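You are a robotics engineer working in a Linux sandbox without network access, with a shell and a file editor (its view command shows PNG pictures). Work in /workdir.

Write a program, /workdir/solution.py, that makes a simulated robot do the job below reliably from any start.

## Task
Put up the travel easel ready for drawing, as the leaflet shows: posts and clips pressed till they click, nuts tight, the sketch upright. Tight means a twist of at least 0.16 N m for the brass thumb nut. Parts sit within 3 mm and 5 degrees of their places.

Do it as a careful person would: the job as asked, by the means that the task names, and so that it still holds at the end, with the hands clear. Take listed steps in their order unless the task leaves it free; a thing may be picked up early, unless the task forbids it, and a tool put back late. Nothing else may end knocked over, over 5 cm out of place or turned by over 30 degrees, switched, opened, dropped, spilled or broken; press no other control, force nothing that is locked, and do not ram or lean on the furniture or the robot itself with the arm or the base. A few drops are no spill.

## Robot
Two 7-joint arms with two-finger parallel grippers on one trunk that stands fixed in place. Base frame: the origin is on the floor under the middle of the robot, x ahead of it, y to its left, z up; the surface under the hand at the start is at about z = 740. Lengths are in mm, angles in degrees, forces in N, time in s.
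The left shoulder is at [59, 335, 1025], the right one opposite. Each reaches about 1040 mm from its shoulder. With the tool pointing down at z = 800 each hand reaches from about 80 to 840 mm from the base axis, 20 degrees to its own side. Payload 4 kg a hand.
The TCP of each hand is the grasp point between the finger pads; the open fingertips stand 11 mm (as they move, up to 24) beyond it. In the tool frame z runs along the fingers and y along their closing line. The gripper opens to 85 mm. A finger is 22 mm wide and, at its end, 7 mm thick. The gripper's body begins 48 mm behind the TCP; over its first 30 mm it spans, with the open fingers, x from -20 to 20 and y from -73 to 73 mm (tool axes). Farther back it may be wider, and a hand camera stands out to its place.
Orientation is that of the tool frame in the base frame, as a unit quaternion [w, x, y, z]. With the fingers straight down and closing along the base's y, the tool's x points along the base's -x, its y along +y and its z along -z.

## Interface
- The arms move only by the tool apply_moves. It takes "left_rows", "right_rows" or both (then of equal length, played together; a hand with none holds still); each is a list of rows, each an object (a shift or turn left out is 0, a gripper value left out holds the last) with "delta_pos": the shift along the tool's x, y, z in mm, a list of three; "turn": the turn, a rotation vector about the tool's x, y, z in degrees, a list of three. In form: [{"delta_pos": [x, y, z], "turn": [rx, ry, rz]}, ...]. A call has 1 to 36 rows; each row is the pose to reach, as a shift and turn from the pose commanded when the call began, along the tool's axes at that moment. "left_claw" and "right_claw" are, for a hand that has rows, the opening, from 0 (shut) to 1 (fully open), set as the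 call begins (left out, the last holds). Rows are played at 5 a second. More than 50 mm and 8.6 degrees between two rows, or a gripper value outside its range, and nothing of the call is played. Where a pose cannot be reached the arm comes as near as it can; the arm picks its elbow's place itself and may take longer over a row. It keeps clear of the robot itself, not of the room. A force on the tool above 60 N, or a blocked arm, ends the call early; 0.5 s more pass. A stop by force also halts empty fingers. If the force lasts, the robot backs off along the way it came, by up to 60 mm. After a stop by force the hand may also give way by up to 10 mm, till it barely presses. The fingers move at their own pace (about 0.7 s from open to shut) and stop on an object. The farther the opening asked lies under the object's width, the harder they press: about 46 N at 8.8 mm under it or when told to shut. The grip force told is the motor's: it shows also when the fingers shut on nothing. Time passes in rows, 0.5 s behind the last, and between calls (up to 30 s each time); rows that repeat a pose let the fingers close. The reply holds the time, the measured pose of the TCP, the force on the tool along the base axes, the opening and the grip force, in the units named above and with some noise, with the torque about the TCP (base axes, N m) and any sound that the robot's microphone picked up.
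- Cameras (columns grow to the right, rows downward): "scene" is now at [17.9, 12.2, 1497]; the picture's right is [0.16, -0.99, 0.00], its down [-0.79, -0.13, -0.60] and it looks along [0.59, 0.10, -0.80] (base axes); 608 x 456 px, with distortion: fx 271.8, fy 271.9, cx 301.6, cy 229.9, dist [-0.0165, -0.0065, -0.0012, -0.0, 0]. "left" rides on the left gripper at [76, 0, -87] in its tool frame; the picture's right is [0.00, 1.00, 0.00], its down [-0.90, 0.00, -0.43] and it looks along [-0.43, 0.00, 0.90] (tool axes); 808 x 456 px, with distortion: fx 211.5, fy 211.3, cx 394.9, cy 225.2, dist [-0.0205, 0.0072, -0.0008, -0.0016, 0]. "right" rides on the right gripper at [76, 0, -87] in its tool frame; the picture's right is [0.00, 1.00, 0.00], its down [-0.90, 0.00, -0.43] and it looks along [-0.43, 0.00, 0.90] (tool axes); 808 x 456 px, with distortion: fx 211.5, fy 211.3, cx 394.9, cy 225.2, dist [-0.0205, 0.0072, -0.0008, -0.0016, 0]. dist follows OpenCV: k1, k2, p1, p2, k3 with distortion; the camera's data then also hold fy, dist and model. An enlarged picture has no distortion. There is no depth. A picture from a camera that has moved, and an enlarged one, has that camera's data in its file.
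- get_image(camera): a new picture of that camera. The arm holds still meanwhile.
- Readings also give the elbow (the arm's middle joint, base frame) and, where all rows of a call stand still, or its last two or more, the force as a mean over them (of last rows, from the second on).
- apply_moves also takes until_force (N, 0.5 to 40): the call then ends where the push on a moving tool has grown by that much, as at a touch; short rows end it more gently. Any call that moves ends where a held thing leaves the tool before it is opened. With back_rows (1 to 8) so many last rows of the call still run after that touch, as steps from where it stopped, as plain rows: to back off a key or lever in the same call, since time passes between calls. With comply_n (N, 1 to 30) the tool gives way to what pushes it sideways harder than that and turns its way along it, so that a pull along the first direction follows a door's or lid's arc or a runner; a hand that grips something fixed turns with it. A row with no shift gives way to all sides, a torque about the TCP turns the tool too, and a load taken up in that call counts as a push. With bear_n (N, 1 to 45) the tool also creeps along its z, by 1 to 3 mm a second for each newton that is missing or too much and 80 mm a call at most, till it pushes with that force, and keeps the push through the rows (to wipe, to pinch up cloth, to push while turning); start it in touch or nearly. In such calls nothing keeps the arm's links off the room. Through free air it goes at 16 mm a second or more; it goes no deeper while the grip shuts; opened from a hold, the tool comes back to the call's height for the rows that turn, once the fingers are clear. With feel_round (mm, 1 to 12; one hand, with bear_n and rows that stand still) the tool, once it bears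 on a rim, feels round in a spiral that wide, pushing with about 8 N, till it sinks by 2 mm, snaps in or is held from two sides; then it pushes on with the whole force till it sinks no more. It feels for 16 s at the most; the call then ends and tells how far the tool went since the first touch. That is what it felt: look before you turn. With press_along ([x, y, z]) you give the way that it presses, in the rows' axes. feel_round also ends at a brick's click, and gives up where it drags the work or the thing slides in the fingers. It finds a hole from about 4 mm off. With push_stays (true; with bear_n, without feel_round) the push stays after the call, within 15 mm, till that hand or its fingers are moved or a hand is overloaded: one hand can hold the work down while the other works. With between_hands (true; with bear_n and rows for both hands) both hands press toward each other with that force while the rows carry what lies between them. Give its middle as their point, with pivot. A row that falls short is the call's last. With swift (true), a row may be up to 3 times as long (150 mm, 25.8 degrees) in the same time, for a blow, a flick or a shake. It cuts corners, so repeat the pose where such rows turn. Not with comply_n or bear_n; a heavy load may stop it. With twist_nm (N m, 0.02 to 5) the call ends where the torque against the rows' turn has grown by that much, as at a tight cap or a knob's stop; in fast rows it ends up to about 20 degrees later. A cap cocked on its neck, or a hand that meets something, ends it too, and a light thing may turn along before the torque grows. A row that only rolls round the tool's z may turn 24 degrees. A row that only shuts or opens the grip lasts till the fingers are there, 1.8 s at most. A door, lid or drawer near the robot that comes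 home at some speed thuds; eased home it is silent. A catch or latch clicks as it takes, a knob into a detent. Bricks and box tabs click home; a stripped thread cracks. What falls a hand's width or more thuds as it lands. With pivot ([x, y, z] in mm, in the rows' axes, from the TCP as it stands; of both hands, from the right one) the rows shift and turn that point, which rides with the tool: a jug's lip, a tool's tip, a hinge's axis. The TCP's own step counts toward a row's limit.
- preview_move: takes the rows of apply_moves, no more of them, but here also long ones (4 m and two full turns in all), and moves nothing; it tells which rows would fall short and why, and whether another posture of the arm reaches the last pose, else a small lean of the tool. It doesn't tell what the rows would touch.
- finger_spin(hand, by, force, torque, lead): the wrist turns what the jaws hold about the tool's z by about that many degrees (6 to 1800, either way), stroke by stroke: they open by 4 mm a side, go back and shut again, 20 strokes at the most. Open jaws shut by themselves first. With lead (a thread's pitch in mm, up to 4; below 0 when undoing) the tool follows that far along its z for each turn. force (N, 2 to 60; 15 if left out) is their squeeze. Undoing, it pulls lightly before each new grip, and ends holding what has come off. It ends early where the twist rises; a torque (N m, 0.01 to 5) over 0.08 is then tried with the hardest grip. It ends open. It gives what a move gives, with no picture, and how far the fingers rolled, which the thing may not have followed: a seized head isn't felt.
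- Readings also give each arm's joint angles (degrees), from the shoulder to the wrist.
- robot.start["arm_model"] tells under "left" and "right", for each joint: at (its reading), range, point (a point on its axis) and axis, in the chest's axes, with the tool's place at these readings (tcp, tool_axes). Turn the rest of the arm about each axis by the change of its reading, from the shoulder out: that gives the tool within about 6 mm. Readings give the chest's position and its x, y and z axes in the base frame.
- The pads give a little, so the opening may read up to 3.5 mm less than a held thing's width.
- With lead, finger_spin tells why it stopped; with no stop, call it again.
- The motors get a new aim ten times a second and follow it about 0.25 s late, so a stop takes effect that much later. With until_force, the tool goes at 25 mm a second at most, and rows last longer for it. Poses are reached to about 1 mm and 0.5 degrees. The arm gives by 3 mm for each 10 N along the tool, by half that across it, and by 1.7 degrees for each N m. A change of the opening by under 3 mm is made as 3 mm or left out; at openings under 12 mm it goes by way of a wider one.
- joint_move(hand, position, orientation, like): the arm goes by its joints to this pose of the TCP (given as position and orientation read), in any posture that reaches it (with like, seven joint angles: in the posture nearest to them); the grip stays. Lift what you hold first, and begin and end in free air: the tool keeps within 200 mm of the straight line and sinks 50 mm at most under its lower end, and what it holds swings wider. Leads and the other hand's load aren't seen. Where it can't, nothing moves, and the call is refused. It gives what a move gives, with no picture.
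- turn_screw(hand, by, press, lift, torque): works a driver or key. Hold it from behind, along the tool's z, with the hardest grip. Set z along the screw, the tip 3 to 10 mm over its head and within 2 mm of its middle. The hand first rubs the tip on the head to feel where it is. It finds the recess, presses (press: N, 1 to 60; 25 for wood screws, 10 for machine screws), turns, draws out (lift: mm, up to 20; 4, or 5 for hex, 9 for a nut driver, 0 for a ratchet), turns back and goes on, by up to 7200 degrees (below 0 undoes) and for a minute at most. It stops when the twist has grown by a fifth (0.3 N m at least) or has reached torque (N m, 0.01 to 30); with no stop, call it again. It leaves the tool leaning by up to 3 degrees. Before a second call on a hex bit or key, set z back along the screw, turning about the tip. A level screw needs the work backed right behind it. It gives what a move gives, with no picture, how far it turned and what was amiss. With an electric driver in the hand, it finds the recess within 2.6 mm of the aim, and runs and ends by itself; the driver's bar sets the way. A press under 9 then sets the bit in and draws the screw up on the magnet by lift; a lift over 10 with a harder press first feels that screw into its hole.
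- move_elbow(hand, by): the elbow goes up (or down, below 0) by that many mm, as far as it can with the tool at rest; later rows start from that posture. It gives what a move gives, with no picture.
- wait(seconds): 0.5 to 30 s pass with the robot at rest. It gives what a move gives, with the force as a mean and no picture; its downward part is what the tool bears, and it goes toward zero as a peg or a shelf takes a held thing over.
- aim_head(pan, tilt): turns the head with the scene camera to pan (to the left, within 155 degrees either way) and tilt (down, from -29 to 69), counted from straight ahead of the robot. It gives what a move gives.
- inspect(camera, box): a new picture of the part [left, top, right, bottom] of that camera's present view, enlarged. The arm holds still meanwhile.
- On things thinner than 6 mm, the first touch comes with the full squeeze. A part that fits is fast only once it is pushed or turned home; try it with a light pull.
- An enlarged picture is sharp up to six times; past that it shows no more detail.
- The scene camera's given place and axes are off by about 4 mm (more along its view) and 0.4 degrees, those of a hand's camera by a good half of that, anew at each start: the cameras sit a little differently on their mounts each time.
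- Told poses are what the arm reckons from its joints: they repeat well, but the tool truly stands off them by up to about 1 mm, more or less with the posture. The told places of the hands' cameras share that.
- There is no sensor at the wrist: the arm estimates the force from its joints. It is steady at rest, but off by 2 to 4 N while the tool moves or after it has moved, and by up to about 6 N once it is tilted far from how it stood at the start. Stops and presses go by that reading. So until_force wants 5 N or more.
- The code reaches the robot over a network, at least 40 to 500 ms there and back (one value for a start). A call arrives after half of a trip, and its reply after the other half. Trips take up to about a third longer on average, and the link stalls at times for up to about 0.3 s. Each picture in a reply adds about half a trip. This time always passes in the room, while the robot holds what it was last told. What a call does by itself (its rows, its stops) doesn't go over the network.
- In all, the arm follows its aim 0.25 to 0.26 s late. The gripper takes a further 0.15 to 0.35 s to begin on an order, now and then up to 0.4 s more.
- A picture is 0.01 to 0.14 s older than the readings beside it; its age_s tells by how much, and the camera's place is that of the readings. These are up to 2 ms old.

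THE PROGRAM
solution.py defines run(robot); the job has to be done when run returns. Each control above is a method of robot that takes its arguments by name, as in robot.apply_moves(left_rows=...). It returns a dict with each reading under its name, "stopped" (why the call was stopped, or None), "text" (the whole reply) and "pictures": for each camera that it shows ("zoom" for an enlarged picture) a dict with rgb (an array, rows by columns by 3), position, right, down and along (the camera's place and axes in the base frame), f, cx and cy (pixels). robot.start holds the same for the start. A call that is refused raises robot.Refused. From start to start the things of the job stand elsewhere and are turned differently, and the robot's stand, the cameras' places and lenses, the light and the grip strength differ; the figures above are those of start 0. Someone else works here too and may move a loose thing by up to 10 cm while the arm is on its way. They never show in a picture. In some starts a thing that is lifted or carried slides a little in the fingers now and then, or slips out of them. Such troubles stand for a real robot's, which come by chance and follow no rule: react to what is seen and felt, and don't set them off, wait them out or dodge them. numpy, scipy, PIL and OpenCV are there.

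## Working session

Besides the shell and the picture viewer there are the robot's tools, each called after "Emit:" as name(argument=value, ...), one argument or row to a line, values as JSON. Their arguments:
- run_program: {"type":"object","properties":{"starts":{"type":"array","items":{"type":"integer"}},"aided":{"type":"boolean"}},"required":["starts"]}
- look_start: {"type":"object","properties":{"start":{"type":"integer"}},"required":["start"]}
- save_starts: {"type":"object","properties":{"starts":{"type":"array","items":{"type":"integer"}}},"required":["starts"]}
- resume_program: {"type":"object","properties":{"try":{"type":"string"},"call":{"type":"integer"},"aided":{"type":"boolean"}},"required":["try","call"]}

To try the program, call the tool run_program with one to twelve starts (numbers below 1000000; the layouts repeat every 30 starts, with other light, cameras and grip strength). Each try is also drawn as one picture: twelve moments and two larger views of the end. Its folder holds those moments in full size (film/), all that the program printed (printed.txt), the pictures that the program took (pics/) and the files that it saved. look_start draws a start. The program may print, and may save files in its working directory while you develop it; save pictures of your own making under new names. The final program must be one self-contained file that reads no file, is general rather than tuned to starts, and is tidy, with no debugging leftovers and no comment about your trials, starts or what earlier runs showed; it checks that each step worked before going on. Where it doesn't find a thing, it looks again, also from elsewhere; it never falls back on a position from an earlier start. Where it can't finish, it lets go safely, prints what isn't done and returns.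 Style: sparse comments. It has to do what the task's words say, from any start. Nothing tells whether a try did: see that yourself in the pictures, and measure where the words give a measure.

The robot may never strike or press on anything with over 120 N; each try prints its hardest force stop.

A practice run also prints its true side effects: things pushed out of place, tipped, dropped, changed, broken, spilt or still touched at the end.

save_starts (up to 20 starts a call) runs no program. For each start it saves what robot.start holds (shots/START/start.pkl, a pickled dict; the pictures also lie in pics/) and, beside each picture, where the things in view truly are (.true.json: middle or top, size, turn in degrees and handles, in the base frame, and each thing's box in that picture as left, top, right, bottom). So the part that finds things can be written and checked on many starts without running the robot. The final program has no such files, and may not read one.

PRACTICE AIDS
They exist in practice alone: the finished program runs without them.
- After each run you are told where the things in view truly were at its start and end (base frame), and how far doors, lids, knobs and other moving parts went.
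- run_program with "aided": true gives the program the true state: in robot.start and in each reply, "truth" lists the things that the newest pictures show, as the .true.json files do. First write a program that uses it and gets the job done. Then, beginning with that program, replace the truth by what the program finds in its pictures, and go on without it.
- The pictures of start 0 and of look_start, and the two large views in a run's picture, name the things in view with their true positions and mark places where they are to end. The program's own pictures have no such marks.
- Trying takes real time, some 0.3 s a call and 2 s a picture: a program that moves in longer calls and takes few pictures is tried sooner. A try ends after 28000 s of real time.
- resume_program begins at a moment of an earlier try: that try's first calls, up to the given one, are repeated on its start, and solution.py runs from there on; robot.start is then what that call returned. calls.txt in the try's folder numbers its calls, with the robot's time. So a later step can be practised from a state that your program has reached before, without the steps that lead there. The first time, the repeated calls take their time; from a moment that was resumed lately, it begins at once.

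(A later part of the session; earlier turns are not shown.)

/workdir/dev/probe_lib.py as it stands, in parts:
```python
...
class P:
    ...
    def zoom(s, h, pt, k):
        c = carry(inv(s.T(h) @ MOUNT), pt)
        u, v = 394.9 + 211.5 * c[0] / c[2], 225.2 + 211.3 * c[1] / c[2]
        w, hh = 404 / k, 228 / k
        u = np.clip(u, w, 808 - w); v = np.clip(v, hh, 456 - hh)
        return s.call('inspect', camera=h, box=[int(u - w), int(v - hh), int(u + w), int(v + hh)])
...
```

```bash
cd /workdir/dev; cat f_table.py g_plan.py h_job.py
```

```text
# ---------------------------------------------------------------- what is on the table

KIT = ('base', 'leaflet', 'rack', 'holder', 'cradle', 'ledge', 'rail', 'arm', 'arm', 'bottle', 'eraser',
       'nut', 'nut', 'short post', 'short post', 'clip', 'clip')
AREA = ((170, 900), (-660, 740))
LEVEL = (5, 5, 0.05, 0.05, 0.05, 5)


class Thing:
    def __init__(self, kind, carrier=None, slot=None):
        self.kind, self.shape = kind, SHAPES[kind]
        self.carrier, self.slot = carrier, slot
        self.pose = None
        self.lying = carrier is None

    def corners(self, margin=0):
        return carry(self.pose, self.shape.corners + margin * unit(self.shape.corners - self.shape.middle))

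    def cloud(self):
        return carry(self.pose, self.shape.skin(int(np.clip(self.shape.radius / 30, 3, 8)))[:, :3])


def laid(shape, T):
    """The pose nearest to T in which the shape rests on the table."""
    rest = max(shape.rests, key=lambda rest: rest[2, :3] @ T[2, :3])
    middle = shift(*carry(T, shape.middle))
    T = middle @ pose(rotvec=swing(T[:3, :3] @ rest[2, :3], Z)) @ inv(middle) @ T
    return moved(T, -Z * headroom(shape, T))


def usual_rest(kind):
    """How a thing of this kind is laid out."""
    T = {'short post': turn(Y, 90), 'clip': UPRIGHT}.get(kind)
    return np.eye(4) if T is None else moved(T, -Z * carry(T, SHAPES[kind].corners)[:, 2].min())


def best_fit(kind, shape, T, views, others, reach, give=LEVEL, lying=False):
    """The best of the fits from T and from the poses that look much like it."""
    middle = shift(*shape.middle)
    starts = [T @ middle @ alike @ inv(middle) for alike in ALIKE.get(kind, [np.eye(4)])]
    fits = [Fit(shape, laid(shape, T) if lying else T, views, others, give, reach=reach) for T in starts]
    return max(fits, key=lambda fit: fit.score + 0.01 * (fit is fits[0]))


def wide_fit(shape, starts, views, others, give, axes, reach=4):
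    """The fit from the first start, or a clearly better one from the others if that is poor."""
    best = Fit(shape, starts[0], views, others, give, axes, reach)
    for T in starts[1:]:
        if best.support < 0.8:
            fit = Fit(shape, T, views, others, give, axes, reach)
            best = fit if fit.score > best.score + 0.05 else best
    return best


class Table:
    """The easel, the parts that are still loose and the things that they stand in."""

    def __init__(self):
        self.things = []
        for kind in KIT:
            thing = Thing(kind)
            self.things += [thing] + [Thing(rider, thing, slot) for rider, slot in RIDERS.get(kind, ())]
        self.easel = self.things[0]
        self.members = [(self.easel.shape, np.eye(4))]
        self.seen_spots = []

    def known(self, *but):
        return [thing for thing in self.things if thing.pose is not None and thing not in but]

    def others(self, *but):
        return [(thing.shape, thing.pose) for thing in self.known(*but)]

    def attach(self, thing, place):
        self.things.remove(thing)
        self.members.append((thing.shape, place))
        self.easel.shape = Shape.union(self.members)

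    def find(self, thing, view, area=AREA, any_way=False):
        """Looks for a thing, with what rides in it, among what the view leaves unexplained."""
        riders = [rider for rider in self.things if rider.carrier is thing and rider.pose is None]
        shape = thing.shape
        if riders:
            shape = Shape.union([(shape, np.eye(4))] + [(rider.shape, rider.slot) for rider in riders])
        others = self.others()
        tints = unexplained(view, others)
        headings = (-130, -50) if thing.kind == 'leaflet' else (0, 360)
        rests = shape.rests if any_way else [usual_rest(thing.kind)]
        found = sorted((item for rest in rests for item in Search(view, tints, shape, rest).best(area, headings)),
                       key=lambda item: -item[0])
        best, merit = None, 0
        for score, T in found[:6]:
            if score > max(0.35, found[0][0] - 0.2):
                give = LEVEL if thing.kind in GRIPS else (6, 6, 1.5, 0.3, 0.3, 6)
                fit = best_fit(thing.kind, shape, T, [view], others, 3 + shape.radius / 40, give, thing.kind in GRIPS)
                if fit.support > 0.48 and fit.score > 0.36 and score + fit.score > merit:
                    best, merit = fit, score + fit.score
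        if best:
            thing.pose, thing.carrier, thing.lying = best.pose, None, True
            self.seen_spots.append(carry(best.pose, shape.middle)[:2])
            for rider in riders:
                rider.pose = best.pose @ rider.slot
            for rider in riders:
                rider.pose = best_fit(rider.kind, rider.shape, rider.pose, [view], self.others(rider), 2).pose

    def refit(self, view):
        for thing in self.known(self.easel):
            if thing.kind in GRIPS and thing.lying:
                thing.pose = laid(thing.shape, thing.pose)
            else:
                thing.pose = frame(np.r_[thing.pose[:2, 3], TABLE], np.cross(Z, thing.pose[:3, 0]), Z)
            if thing.carrier:
                slot = thing.carrier.pose @ thing.slot
                thing.pose = slot @ turn(Z, 90 * round(heading((inv(slot) @ thing.pose)[:3, 0]) / 90))
            thing.pose = Fit(thing.shape, thing.pose, [view], self.others(thing), LEVEL, reach=5).pose

    def review(self, view):
        """Forgets the things that the view shows to be gone."""
        for thing in self.known():
            others = self.others(thing)
            if thing.kind not in GRIPS and thing is not self.easel:
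                continue
            rows = thing.shape.edges[::10]
            if view.seen(carry(thing.pose, rows[:, :3]), [(shape, T, 1) for shape, T in others]).mean() > 0.6:
                fit = Fit(thing.shape, thing.pose, [view], others, LEVEL, reach=4)
                if fit.score < 0.35 or fit.support < 0.45:
                    thing.pose = None

    def find_lost(self, view, area=AREA):
        for any_way in (False, True):
            for thing in self.things:
                if thing.pose is None and (not any_way or thing.kind in GRIPS):
                    if thing.carrier is None or any_way:
                        self.find(thing, view, area, any_way)

    def free_spots(self, radius, count=10):
        """Spots with room round them between the things, spread over the table's middle."""
        cloud = cKDTree(np.vstack([thing.cloud() for thing in self.known()])[::5, :2])
        hull = ConvexHull(self.seen_spots).equations
        spots = box(range(260, 720, 15), range(-380, 400, 15), (TABLE,))
        spots = spots[(spots[:, :2] @ hull[:, :2].T + hull[:, 2]).max(1) < 0]
        room = cloud.query(spots[:, :2])[0]
        merit = np.minimum(room, radius + 50) - 0.1 * np.hypot(spots[:, 0] - 450, spots[:, 1])
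        chosen = []
        for k in np.argsort(-merit):
            if room[k] > 25 and len(chosen) < count and all(np.linalg.norm(spots[k] - spot) > 70 for spot in chosen):
                chosen.append(spots[k])
        return chosen


def gap(shape, T, cloud):
    """The least distance, up to 40 mm, from a shape at T to a cloud of points."""
    points = carry(inv(T), cloud)
    points = points[((points > shape.corners.min(0) - 40) & (points < shape.corners.max(0) + 40)).all(1)]
    return min(shape.depth(points).min(), 40) if len(points) else 40


def headroom(shape, T):
    """How far the shape's lowest corner stands over the table."""
    return (T[..., 2, :3] @ shape.corners.T).min(-1) + T[..., 2, 3] - TABLE


# ---------------------------------------------------------------- choosing grips and ways

HOVER, SPARE, GAP = 70.0, 10.0, 14.0


class Seat:
    """A place for a part on the easel; it goes in by depth, against the direction out."""

    def __init__(self, name, kind, place, depth, out=None):
        self.name, self.kind, self.place, self.depth = name, kind, place, depth
        self.out = place[:3, 2] if out is None else out


POSTS = [Seat(f'the {side} {kind}', kind, shift(x, y, DECK), 16)
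         for kind, y in (('tall post', POST_Y), ('short post', -POST_Y))
         for side, x in (('left', -POST_X), ('right', POST_X))]
GENTLE = ('eraser', 'bottle')
NUDGES = [np.zeros(3)] + [step * way for step in (7, -7, 14, -14) for way in (X, Y)]
SLIPS = ([np.eye(4)] + [shift(*step * way) for step in (5, -5, 11, -11) for way in (Z, X)]
         + [turn(Y, step) for step in (7, -7, 16, -16)])


def steady(kind, rest):
    """Whether a part may be left lying so between two grips."""
    up = rest[2, :3]
    if 'post' in kind:
        return abs(up[2]) < 0.5
    if kind == 'clip':
        return abs(up[0]) < 0.5 and up[1] > -0.5
    return up[2] > 0.99 and kind not in ('board', 'pad')


class Surroundings:
    """The room that a hand has while it handles a thing."""

    def __init__(self, table, thing=None):
        sure = [other for other in table.known(thing) if other is table.easel or thing and other is thing.carrier]
        self.sure, self.rough = (np.vstack([np.zeros((1, 3))] + [other.cloud() for other in group])
                                 for group in (sure, table.known(thing, *sure)))
        self.all = np.vstack([self.sure, self.rough])

    def room(self, shape, T):
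        return min(gap(shape, T, self.all), headroom(shape, T))

    def grip_cost(self, T, width):
        """What it costs to close on something at T; infinite where the hand would hit something."""
        shape = gripper(round(width + SPARE))
        T = T @ shift(z=fingertip(width) - fingertip(width + SPARE))
        if headroom(shape, T) < 1.2 or gap(shape, T, self.sure) < 0.8:
            return np.inf
        near = min(gap(shape, T, self.rough), self.room(gripper(85), T @ shift(z=-HOVER)))
        return np.inf if near < 1.5 else 5 * ramp(near, 10, 1.5) ** 2


def pose_cost(hand, T, lift):
    """What the arm's reach and the camera's view cost at tool poses, hovering and lifted too."""
    lifted = T.copy()
    lifted[..., :3, 3] += lift
    strain = np.maximum.reduce([hand.strain(T), hand.strain(T @ shift(z=-HOVER)), hand.strain(lifted)])
    tilt, slant = angle(T[..., :3, 2], -Z), angle(T[..., :3, :3] @ MOUNT[:3, 2], -Z)
    return np.where(tilt > 66, np.inf, strain + (tilt / 55) ** 2 + 2.5 * ramp(slant, 45, 80) ** 2)


class Plan:
    """The cheapest chain of grips that takes a thing to a goal, set down on the way if need be.

    Stops are (pose, lift, toll, seat); the goals have no toll. Room is checked only for the
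    grips that a chain uses, and the search is repeated till a whole chain has passed.
    """

    def __init__(self, hands, table, thing, stops, banned, square=False):
        self.hands, self.thing, self.grips = hands, thing, GRIPS[thing.kind]
        self.around, self.easel = Surroundings(table, thing), table.easel.pose
        self.stops = [(thing.pose, Z * 35, np.inf, None)] + stops
        poses, lifts, self.tolls = (np.array(column) for column in list(zip(*self.stops))[:3])
        self.tools = poses[:, None] @ self.grips.poses
        free = headroom(gripper(round(self.grips.widths.max())), self.tools) > 1.2
        self.costs = np.full((len(poses), len(hands), len(self.grips.poses)), np.inf)
        for k, hand in enumerate(hands):
            lift = np.broadcast_to(lifts[:, None], (*free.shape, 3))[free]
            self.costs[:, k][free] = pose_cost(hand, self.tools[free], lift)
            for other, T in banned:
                if other is hand:
                    alike = np.abs(self.tools - T)[..., :3, :].max(-2) < (0.2, 0.2, 0.2, 8)
                    self.costs[:, k][alike.all(-1)] = np.inf
        self.costs += self.grips.costs / 2
        if square:
            self.costs[np.ix_(self.tolls == 0, range(len(hands)), self.grips.leans > 0)] = np.inf
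        self.checked = set()
        self.cost, self.legs = self.cheapest()
        while not all([self.passes(stop, grip) for *ends, _, grip in self.legs for stop in ends]):
            self.cost, self.legs = self.cheapest()

    def cheapest(self):
        costs = self.costs.reshape(len(self.stops), -1)
        to_go, rounds = np.where(self.tolls == 0, 0, np.inf), []
        for _ in range(3):
            setting = costs + (to_go + self.tolls)[:, None]
            taking = costs + setting.min(0)
            rounds.append((taking, setting))
            to_go = np.where(self.tolls == 0, 0, taking.min(1))
        stop, legs = 0, []
        while self.tolls[stop] > 0 and np.isfinite(to_go[0]):
            taking, setting = rounds.pop()
            option = taking[stop].argmin()
            legs.append((stop, setting[:, option].argmin(), *divmod(option, len(self.grips.poses))))
            stop = legs[-1][1]
        return to_go[0], legs

    def passes(self, stop, grip):
        """Adds the cost of the room at a grip, once; true if that changed nothing."""
        if (stop, grip) in self.checked:
            return True
        if stop not in self.checked:
            self.checked.add(stop)
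            T, _, toll, seat = self.stops[stop]
            if stop and seat is None and gap(self.thing.shape, T, self.around.all) < 20:
                self.costs[stop] = np.inf
                return False
        self.checked.add((stop, grip))
        width = self.grips.widths[grip]
        if gap(gripper(round(width + SPARE)), self.grips.poses[grip], self.thing.shape.skin(4)[:, :3]) < 2.5:
            self.costs[:, :, grip] = np.inf
            return False
        cost = self.around.grip_cost(self.tools[stop, grip], width)
        self.costs[stop, :, grip] += cost
        return cost == 0


def ways(hand, goal, around, shapes):
    """Paths to a goal that keep the shapes (each with its pose in the hand) clear, the lowest first."""
    start = hand.pose
    for rise in (0, 20, 45, 70, 100, 140, 180, 230):
        level = max(start[2, 3], goal[2, 3]) + rise
        up, over = (hand.within_reach(moved(T, Z * (level - T[2, 3]))) for T in (start, goal))
        options = []
        for laps in (0, 1, -1):
            across = [hand.within_reach(T) for T in blend(up, over, 40, laps=laps)]
            rolls = np.unwrap(hand.posture(np.array([start] + across))[2], period=360)
            rolls += 360 * round((hand.reading('joint angles')[6] - rolls[0]) / 360)
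            options.append((abs(rolls[-1]), across))
        across = min(options, key=lambda option: option[0])[1]
        checks = [T for A, B in zip([up] + across, across) for T in blend(A, B, 22, 5)]
        if all(around.room(shape, T @ held) > 18 for T in checks for shape, held in shapes):
            yield [T for A, B in zip([start, up] + across, [up] + across + [goal]) for T in blend(A, B, 42, 8.3)
                   if max(apart(A, B)) > 0.3] + [goal]


# ---------------------------------------------------------------- handling

class Worker:
    """Finds parts, takes them and sets them down."""

    def __init__(self, robot):
        self.rig = Rig(robot)
        self.hands = [Hand(self.rig, name) for name in ('left', 'right')]
        self.table = Table()
        self.easel = self.table.easel
        self.head_error = np.eye(4)
        self.banned = []

    def travel(self, hand, goal, width=None):
        """Goes to a pose over everything on the table, once the other hand is out of the way."""
        shapes = [(gripper(round(max(width or 0, hand.width))), np.eye(4))]
        if hand.thing:
            shapes.append((hand.thing.shape, hand.held))
        for path in itertools.islice(ways(hand, goal, Surroundings(self.table, hand.thing), shapes), 3):
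            if hand.reaches(path):
                return hand.follow(path, width)
        self.banned.append((hand, goal))
        raise Trouble(f'the {hand.name} hand has no way there')

    def park(self, but=None):
        for hand in self.hands:
            if hand is not but and apart(hand.pose, hand.home)[0] > 15:
                self.travel(hand, hand.home, 85)

    def overview(self):
        self.park()
        self.rig.call('aim_head', pan=4, tilt=53)
        picture = stitch([self.rig.enlarge('scene', (u, v), 3) for v in (150, 295) for u in (108, 304, 500)])
        return View(picture, camera_pose(picture) @ self.head_error, self.rig.greys['scene'])

    def look_from_above(self, spot, height=330):
        """A picture of the table round a spot, by the hand that can best look down on it."""
        options = []
        for hand, yaw, lean in itertools.product(self.hands, range(0, 360, 30), (0, 15, 30, 45)):
            T = turn(Z, yaw) @ turn(Y, lean) @ DOWN
            eye = T @ MOUNT
            T = moved(T, np.r_[spot[:2], TABLE] - eye[:3, 3] - height * (eye[:3, 2] + 0.15 * eye[:3, 1]))
            options.append((float(hand.strain(T)) + angle(eye[:3, 2], -Z) / 30, hand, T))
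        _, hand, T = min(options, key=lambda option: option[0])
        self.park(but=hand)
        self.travel(hand, T, 85)
        return hand.look(box((-150, 150), (-150, 150), (0,)) + np.r_[spot[:2], TABLE])

    def take_stock(self):
        for hand in self.hands:
            if not (hand.calibrate() or hand.calibrate()):
                hand.mount = MOUNT
        view = self.overview()
        self.table.find(self.easel, view)
        if self.easel.pose is not None:
            self.table.find_lost(view)
            shape, rough = self.easel.shape, self.easel.pose
            close = self.look_from_above(carry(rough, shape.middle))
            fit = Fit(shape, laid(shape, rough), [close], self.table.others(self.easel), LEVEL, reach=14)
            fit = Fit(shape, fit.pose, [close], self.table.others(self.easel), LEVEL)
            if fit.support > 0.7:
                seen = Fit(shape, fit.pose, [view], give=(0.4, 0.4, 0.5, 0.04, 0.04, 0.04), axes=view.place, reach=14)
                self.head_error = inv(view.place) @ fit.pose @ inv(seen.pose) @ view.place
                view.place = view.place @ self.head_error
                for thing in self.table.known():
                    thing.pose = fit.pose @ inv(rough) @ thing.pose
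                self.table.refit(view)

    def find_lost(self):
        """Looks for what is missing, from the head and then from above."""
        view = self.overview()
        self.table.review(view)
        self.table.find_lost(view)

    def stops(self, thing, seat):
        """Where a thing may be set down: its seat, a free socket, or the table."""
        E = self.easel.pose
        stops = [(E @ seat.place @ same, E[:3, :3] @ seat.out * (seat.depth + GAP), 0, seat)
                 for same in SAME.get(seat.kind, [np.eye(4)])]
        if 'post' in seat.kind:
            for socket in self.free_sockets(thing):
                for yaw in yaws(4):
                    loose = Seat(None, seat.kind, socket.place @ yaw, socket.depth)
                    stops.append((E @ loose.place, Z * (loose.depth + GAP), 2.5, loose))
        rests = [rest for rest in thing.shape.rests if steady(thing.kind, rest)]
        for spot, yaw, rest in itertools.product(self.table.free_spots(thing.shape.radius), yaws(12), rests):
            stops.append((shift(*spot) @ yaw @ rest, Z * GAP, 3.5, None))
        return stops

    def free_sockets(self, thing):
        taken = [place for _, place in self.table.members[1:]]
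        taken += [inv(self.easel.pose) @ other.pose for other in self.table.known(thing, self.easel)]
        return [seat for seat in POSTS if all(apart(seat.place, place)[0] > 20 for place in taken)]

    def bring(self, seat):
        """Takes a part to just above its seat; gives the hand that holds it and its goal on the easel."""
        chosen = None
        for _ in range(10):
            things = [thing for thing in self.table.known() if thing.kind == seat.kind and chosen in (None, thing)]
            if not things or self.easel.pose is None:
                raise Trouble(f'no {seat.kind} is to be seen')
            plan = min((Plan(self.hands, self.table, thing, self.stops(thing, seat), self.banned, seat.kind == 'nut')
                        for thing in things), key=lambda plan: plan.cost)
            if not plan.legs:
                raise Trouble(f'the {seat.kind} cannot be gripped')
            _, stop, hand, grip = plan.legs[0]
            hand, chosen = self.hands[hand], plan.thing
            if not self.take(hand, chosen, plan.grips.poses[grip], plan.grips.widths[grip]):
                continue
            T, _, toll, target = plan.stops[stop]
            if toll == 0:
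                return hand, Seat(seat.name, seat.kind, inv(plan.easel) @ T, seat.depth, seat.out)
            if target:
                self.insert(hand, target)
            else:
                self.lay_down(hand, T)
            self.let_go(hand, lying=target is None)
        raise Trouble(f'the {seat.kind} does not keep still')

    def take(self, hand, thing, grip, width):
        """Looks at a thing once more and lifts it; false if it lies otherwise than was planned for."""
        planned = thing.pose
        self.park(but=hand)
        self.travel(hand, planned @ grip @ shift(z=-HOVER), 85)
        views, others = [hand.look(thing.corners(16))], self.table.others(thing)
        give = LEVEL if thing.lying else (5, 5, 0.3, 1.5, 1.5, 5)
        fit = best_fit(thing.kind, thing.shape, planned, views, others, 6, give, thing.lying)
        fit = wide_fit(thing.shape, [moved(fit.pose, by) for by in NUDGES], views, others, give, None)
        if fit.support < 0.6 or fit.score < 0.4:
            thing.pose = None
            raise Trouble(f'the {thing.kind} is not where it was')
        thing.pose = fit.pose
        if len(SAME.get(thing.kind, ())) > 2 and angle(fit.pose[:3, 2], Z) < 5:
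            thing.pose = frame(fit.pose[:3, 3], planned[:3, 1], fit.pose[:3, 2])
        T = thing.pose @ grip
        around = Surroundings(self.table, thing)
        if max(apart(thing.pose, planned)) > 12 or np.isinf(around.grip_cost(T, width) + hand.strain(T)):
            return False
        hand.line(T @ shift(z=-32), width + SPARE, step=12)
        if hand.feel(T, 9) > 2.5:
            hand.line(T @ shift(z=-HOVER))
            self.banned.append((hand, T))
            raise Trouble(f'something is in the way of the {thing.kind}')
        hand.jaws(0 if thing.kind not in GENTLE else width - 4)
        hand.thing, hand.held = thing, inv(hand.pose) @ thing.pose
        hand.held[1, 3] -= carry(hand.held, grip[:3, 3])[1]
        if abs(hand.width - width + 1) > 3.5:
            raise Trouble(f'the {thing.kind} is not between the fingers')
        thing.pose = None
        hand.line(hand.within_reach(moved(hand.pose, Z * 35)), step=9)
        thing.carrier = None
        return True

    def measure_load(self, hand, views):
        thing, tool = hand.thing, hand.pose
        starts = [tool @ slip @ hand.held for slip in SLIPS]
        fit = wide_fit(thing.shape, starts, views, self.table.others(), (4, 0.3, 4, 0.5, 5, 0.5), tool, 3)
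        if fit.support < 0.5:
            raise Trouble(f'the {thing.kind} is not in the hand as it was taken')
        hand.held = inv(tool) @ fit.pose

    def measure_easel(self, views, near, loads=()):
        easel = self.easel
        starts = [moved(easel.pose, by) for by in NUDGES]
        others = self.table.others(easel) + list(loads)
        fit = wide_fit(easel.shape, starts, views, others, (3, 3, 0.5, 0.03, 0.03, 0.5), shift(*near))
        if fit.support < 0.5:
            easel.pose = None
            raise Trouble('the easel is not where it was')
        easel.pose = fit.pose

    def offer(self, hand, seat):
        """Holds the part just off its seat and measures both; gives the tool's pose that seats it."""
        thing = hand.thing
        for attempt in range(3):
            home = self.easel.pose @ seat.place
            out = self.easel.pose[:3, :3] @ seat.out
            above = moved(home, out * (seat.depth + GAP)) @ inv(hand.held)
            if apart(hand.pose, above)[0] > 30:
                self.travel(hand, above)
            else:
                hand.line(above)
            corners = np.vstack([carry(T, thing.shape.corners) for T in (home, hand.pose @ hand.held)])
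            views = [hand.look((corners[:, None] + box((-25, 25), (-25, 25), (0,))).reshape(-1, 3))]
            self.measure_load(hand, views)
            self.measure_easel(views, home[:3, 3], [(thing.shape, hand.pose @ hand.held)])
            tool = self.easel.pose @ seat.place @ inv(hand.held)
            if max(apart(moved(tool, out * (seat.depth + GAP)), hand.pose)) < 4:
                break
        return tool, out

    def insert(self, hand, seat):
        """Guides the part into its seat till it stops; gives how far it still stands off."""
        for attempt in range(3):
            tool, out = self.offer(hand, seat)
            hand.line(moved(tool, out * (seat.depth + 4)))
            left = hand.feel(moved(tool, -out * 2), 8, slow=10) - 2
            if left < seat.depth - 5:
                return left
            hand.line(moved(hand.pose, out * (seat.depth + 5 - left)))
        raise Trouble(f'the {seat.kind} does not go in')

    def lay_down(self, hand, T):
        thing = hand.thing
        self.travel(hand, moved(T, Z * GAP) @ inv(hand.held))
        self.measure_load(hand, [hand.look(carry(hand.pose @ hand.held, thing.shape.corners * 1.6))])
        hand.line(moved(T, Z * 8) @ inv(hand.held))
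        hand.feel(moved(T, -Z * 1.5) @ inv(hand.held), 6)

    def let_go(self, hand, lying=False):
        thing, T = hand.thing, hand.pose @ hand.held
        hand.jaws(hand.width + SPARE)
        thing.pose, thing.lying = laid(thing.shape, T) if lying else T, lying
        hand.thing = None
        hand.line(hand.within_reach(hand.pose @ shift(z=-HOVER)), step=15)
        return thing
```

```bash
cd /workdir/dev; cat tools.py t2.py s1.py mont.py; cat ../shots/0/pics/000_scene.true.json | head -c 6000; ls ../runs/009_start1 ../runs/009_start1/*/ | head -60
```

```text
import sys, os, json, pickle, glob
D=os.path.dirname(os.path.abspath(__file__))
for f in ('a_geom.py','b_models.py','c_vision.py','d_search.py','e_robot.py','f_table.py','g_plan.py','h_job.py'):
    exec(compile(open(os.path.join(D,f)).read(),f,'exec'))
np.set_printoptions(precision=2,suppress=True,linewidth=160)
def loadpic(f):
    c=json.load(open(f[:-4]+'.json')); c={k:(np.array(v) if isinstance(v,list) else v) for k,v in c.items()}
    c['rgb']=cv2.imread(f)[...,::-1].copy(); return c
def mkview(f,corr=np.eye(4),grey=(118,121,124)):
    c=loadpic(f); v=View(c,frame(c['position'],c['down'],c['along'])@corr,grey); v.rgb=c['rgb']; return v
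def overlay(view,items,scale=1,crop=True,rot=False,gain=1.3,pad=25):
    im=np.clip(view.image*120*gain,0,255).astype('u1')[...,::-1].copy() if not hasattr(view,'rgb') else np.clip(view.rgb[...,::-1]*float(gain),0,255).astype('u1')
    im=cv2.resize(im,None,fx=scale,fy=scale,interpolation=cv2.INTER_CUBIC); U=[]
    for k,(sh,T) in enumerate(items):
        rows,outl,_=visible_edges(view,sh,T,[(s,t,0) for j,(s,t) in enumerate(items) if j!=k])
        uv=(view.project(carry(T,rows[:,:3]))[0]+0.5)*scale-0.5; U.append(uv)
        for p,o in zip(uv,outl): cv2.circle(im,tuple((p*16).astype(int)),12,(0,255,0) if o else (255,0,255),-1,cv2.LINE_AA,4)
    U=np.vstack(U) if U else []
    if crop and len(U):
        a=np.maximum(U.min(0)-pad,0).astype(int); b=(U.max(0)+pad).astype(int); im=im[a[1]:b[1],a[0]:b[0]]
    return np.ascontiguousarray(im[::-1,::-1]) if rot else im
def tile(ims,W=1600,out='/tmp/a.png'):
    rows=[[]]; w=0
    for i in ims:
        i=i[:,:W]
        if w+i.shape[1]>W: rows.append([]); w=0
        rows[-1].append(i); w+=i.shape[1]+3
    R=[]
    for r in rows:
        if not r: continue
        H=max(i.shape[0] for i in r); m=np.hstack([np.pad(i,((0,H-i.shape[0]+3),(0,3),(0,0))) for i in r])[:,:W]
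        R.append(np.pad(m,((0,0),(0,W-m.shape[1]),(0,0))))
    cv2.imwrite(out,np.vstack(R))
def show(T): return f"{np.round(T[:3,3],2)} yaw {heading(T[:3,0]):.2f} tilt {angle(T[:3,2],Z):.2f}"
def survey(s,run='009'):
    d=pickle.load(open(f'../runs/{run}_start{s}/survey.pkl','rb')); v=View(d['p'],camera_pose(d['p']),d['greys']['scene']); return v
COL=dict(wood=(0,110,255),pale=(160,255,255),brass=(0,255,0),blue=(255,0,0),green=(0,120,0),black=(255,0,255),white=(255,255,255),dark=(255,0,255))
def tintmap(v): return np.clip(sum(v.tints[k][...,None]*np.array(COL[k]) for k in v.tints if k in COL),0,255).astype('u1')
from tools import *
import time
def truth(s):
    return json.load(open(f'../shots/{s%30}/pics/000_scene.true.json'))['things']
ims=[]
for s in map(int,sys.argv[1:]):
    v=survey(s); t=Table(); t0=time.time(); t.find_lost(v)
    print(s,round(time.time()-t0),[x.kind for x in t.things if x.pose is None])
    out=[]
    for tr in truth(s):
        c=[x for x in t.known() if all(w in tr['name'] for w in x.kind.split()) and x.kind not in ('rack',)]
        if not c: continue
        x=min(c,key=lambda x:np.linalg.norm(carry(x.pose,x.shape.middle)-tr['centre']))
        out.append(f"{x.kind} {np.int32(carry(x.pose,x.shape.middle)-tr['centre'])} {int((heading(x.pose[:3,0])-tr['yaw']+180)%360-180)}")
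    print('   ',', '.join(out))
    pickle.dump([(x.kind,x.pose) for x in t.things],open(f'/tmp/things{s}.pkl','wb'))
    ims.append(overlay(v,t.others(),1,gain=1.1,pad=10)[-420:])
tile(ims)
for k in GRIPS: print(k,len(GRIPS[k].poses),[np.round(r[2,:3],1).tolist() for r in SHAPES[k].rests])
import pickle
def run(robot):
    rig = Rig(robot); hands = [Hand(rig, n) for n in ('left', 'right')]
    for h in hands:
        ok = h.calibrate()
        for laps in (0, 1, -1):
            P = [h.within_reach(T) for T in blend(h.pose, h.home, 40, laps=laps)]
            roll = np.unwrap(h.posture(np.array([h.pose] + P))[2], period=360)
            roll += 360 * round((h.reading('joint angles')[6] - roll[0]) / 360)
            if abs(roll[-1]) < 170: break
        r = h.reaches(P); h.follow(P); print(h.name, ok, laps, r, np.round(roll[[0, -1]]), h.reading('joint angles'), np.round(apart(h.pose, h.home), 1))
    rig.call('aim_head', pan=4, tilt=57)
    pics = [rig.enlarge('scene', (u, v), 3.2) for v in (145, 280) for u in (120, 304, 488)]
    pickle.dump(dict(p=stitch(pics), greys=rig.greys), open('survey.pkl', 'wb'))
import sys, cv2, numpy as np
# mont.py out cols scale rot files...
out, cols, sc, rot = sys.argv[1], int(sys.argv[2]), float(sys.argv[3]), int(sys.argv[4])
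ims=[]
for f in sys.argv[5:]:
    im=cv2.imread(f)
    if rot: im=np.ascontiguousarray(im[::-1,::-1])
    im=cv2.resize(im,None,fx=sc,fy=sc,interpolation=cv2.INTER_AREA if sc<1 else cv2.INTER_CUBIC)
    cv2.putText(im,f.split('/')[-1][:-4],(3,13),0,0.45,(0,255,255),1)
    ims.append(im)
H=max(i.shape[0] for i in ims); W=max(i.shape[1] for i in ims)
rows=(len(ims)+cols-1)//cols
M=np.zeros((rows*H,cols*W,3),np.uint8)
for k,i in enumerate(ims): M[k//cols*H:k//cols*H+i.shape[0],k%cols*W:k%cols*W+i.shape[1]]=i
cv2.imwrite(out,M)
{"time_s": 0.0, "things": [{"name": "travel easel base", "centre": [603.0, 119.0, 751.0], "size": [328.0, 180.0, 22.0], "yaw": -97.0, "tilt": 0, "foot_top_z": [740.0, 762.0], "box": [243, 193, 345, 255]}, {"name": "easel cross rail", "centre": [567.0, 327.0, 746.0], "size": [266.0, 34.0, 12.0], "yaw": -1.0, "tilt": 0, "foot_top_z": [740.0, 752.0], "box": [218, 195, 253, 257]}, {"name": "sloping easel arm", "centre": [392.0, -270.0, 762.0], "size": [20.0, 188.0, 44.0], "yaw": 171.0, "tilt": 0, "foot_top_z": [740.0, 784.0], "box": [383, 282, 450, 309]}, {"name": "sloping easel arm", "centre": [564.0, -154.0, 762.0], "size": [20.0, 188.0, 44.0], "yaw": -91.0, "tilt": 0, "foot_top_z": [740.0, 784.0], "box": [372, 218, 379, 268]}, {"name": "easel ledge", "centre": [553.0, 392.0, 752.0], "size": [280.0, 42.0, 25.0], "yaw": 3.0, "tilt": 0, "foot_top_z": [740.0, 765.0], "box": [198, 193, 234, 260]}, {"name": "notched plywood board", "centre": [518.0, 534.0, 824.0], "size": [280.0, 14.0, 157.0], "yaw": -6.0, "tilt": 0, "foot_top_z": [746.0, 903.0], "box": [129, 166, 188, 260]}, {"name": "spiral drawing pad", "centre": [512.0, 480.0, 820.0], "size": [212.0, 9.0, 148.0], "yaw": -6.0, "tilt": 0, "foot_top_z": [746.0, 894.0], "box": [153, 177, 205, 255]}, {"name":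 "green drafting pencil", "centre": [439.0, 185.0, 756.0], "size": [172.0, 8.0, 7.0], "yaw": -84.0, "tilt": 0, "foot_top_z": [752.0, 759.0], "box": [240, 256, 295, 261]}, {"name": "blue gum eraser", "centre": [705.0, -315.0, 753.0], "size": [40.0, 14.0, 26.0], "yaw": -159.0, "tilt": 0, "foot_top_z": [740.0, 766.0], "box": [416, 208, 426, 221]}, {"name": "sealed sepia bottle", "centre": [493.0, -360.0, 776.0], "size": [29.0, 29.0, 72.0], "yaw": 12.0, "tilt": 0, "foot_top_z": [740.0, 812.0], "box": [437, 258, 453, 274]}, {"name": "short easel post", "centre": [507.0, -276.0, 750.0], "size": [20.0, 20.0, 56.0], "yaw": 178.0, "tilt": 90, "foot_top_z": [740.0, 760.0], "box": [409, 254, 421, 269]}, {"name": "short easel post", "centre": [437.0, 12.0, 750.0], "size": [20.0, 20.0, 56.0], "yaw": 104.0, "tilt": 90, "foot_top_z": [740.0, 760.0], "box": [313, 262, 330, 275]}, {"name": "tall easel post", "centre": [556.0, -215.0, 804.0], "size": [26.0, 20.0, 120.0], "yaw": 0.0, "tilt": 0, "foot_top_z": [744.0, 864.0], "box": [393, 224, 407, 248]}, {"name": "tall easel post", "centre": [604.0, -215.0, 804.0], "size": [26.0, 20.0, 120.0], "yaw": -90.0, "tilt": 0, "foot_top_z": [744.0, 864.0], "box": [391, 211, 406, 235]}, {"name": "brass thumb nut", "centre": [430.0, -136.0, 746.0], "size": [24.0, 24.0, 13.0], "yaw": 179.0, "tilt": 0, "foot_top_z": [740.0, 753.0], "box": [365, 273, 374, 281]}, {"name": "brass thumb nut", "centre": [449.0, -60.0, 746.0], "size": [24.0, 24.0, 13.0], "yaw": -145.0, "tilt": 0, "foot_top_z": [740.0, 753.0], "box": [341, 264, 350, 272]}]}../runs/009_start1:
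calls.txt
film
film.png
pics
printed.txt
solution.py
survey.pkl

../runs/009_start1/film/:
00_0s.png
01_0s.png
02_6s.png
03_6s.png
04_6s.png
05_14s.png
06_14s.png
07_19s.png
08_19s.png
09_19s.png
10_20s.png
11_20s.png

../runs/009_start1/pics/:
000_left.json
000_left.png
000_right.json
000_right.png
000_scene.json
000_scene.png
001_zoom.json
001_zoom.png
006_zoom.json
006_zoom.png
012_zoom.json
012_zoom.png
013_zoom.json
013_zoom.png
014_zoom.json
014_zoom.png
015_zoom.json
015_zoom.png
017_zoom.json
017_zoom.png
018_zoom.json
018_zoom.png
```

View /workdir/start0/pics/000_scene.png

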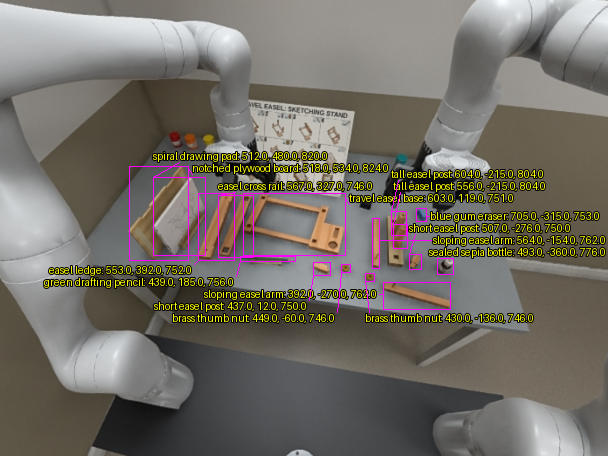

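```bash
cd /workdir; ls runs/005_start0/pics runs/006_start0/pics | grep png | tr '\n' ' '; python3 -c "
import cv2,glob
for f in sorted(glob.glob('runs/005_start0/pics/*zoom.png')): print(f,cv2.imread(f).shape)
"; cat runs/009_start1/calls.txt | head -20; cat runs/009_start1/printed.txt
```

```text
000_left.png 000_right.png 000_scene.png 005_left.png 006_zoom.png 007_zoom.png 008_zoom.png 009_zoom.png 010_zoom.png 011_zoom.png 012_zoom.png 013_zoom.png 014_zoom.png 015_zoom.png 016_zoom.png 017_zoom.png 000_left.png 000_right.png 000_scene.png 007_zoom.png 014_zoom.png 020_zoom.png 026_zoom.png 032_zoom.png 038_zoom.png 044_zoom.png 050_zoom.png 056_zoom.png 062_zoom.png 068_zoom.png 075_zoom.png 080_zoom.png 087_zoom.png 093_zoom.png 101_zoom.png 107_zoom.png 113_zoom.png 119_zoom.png 124_zoom.png 130_zoom.png 136_zoom.png runs/005_start0/pics/006_zoom.png (455, 808, 3)
runs/005_start0/pics/007_zoom.png (455, 808, 3)
runs/005_start0/pics/008_zoom.png (455, 808, 3)
runs/005_start0/pics/009_zoom.png (455, 808, 3)
runs/005_start0/pics/010_zoom.png (455, 808, 3)
runs/005_start0/pics/011_zoom.png (455, 808, 3)
runs/005_start0/pics/012_zoom.png (455, 808, 3)
runs/005_start0/pics/013_zoom.png (455, 808, 3)
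runs/005_start0/pics/014_zoom.png (455, 808, 3)
runs/005_start0/pics/015_zoom.png (455, 808, 3)
runs/005_start0/pics/016_zoom.png (455, 808, 3)
runs/005_start0/pics/017_zoom.png (455, 808, 3)
1 0.4 s inspect
2 0.9 s preview_move
3 5.9 s apply_moves
4 7.9 s apply_moves
5 8.2 s inspect
6 8.7 s preview_move
7 13.7 s apply_moves
8 15.9 s apply_moves
9 17.2 s aim_head
10 17.5 s inspect
11 17.9 s inspect
12 18.3 s inspect
13 18.8 s inspect
14 19.2 s inspect
15 19.6 s inspect
left True -1 False [152.  40.] [-42.3, 0.4, 19.2, 105.6, -0.2, 74.0, 41.7] [0.5 0.2]
right True 1 False [170.  40.] [-69.6, 1.4, -8.8, 104.4, 0.4, 74.5, 40.5] [0.8 0.4]
```

```bash
cd /workdir; python3 dev/mont.py /tmp/a.png 3 0.66 1 runs/005_start0/pics/0{06,07,08,09,10,11,12,13,14,15,16,17}_zoom.png
```

```text
(no output)
```

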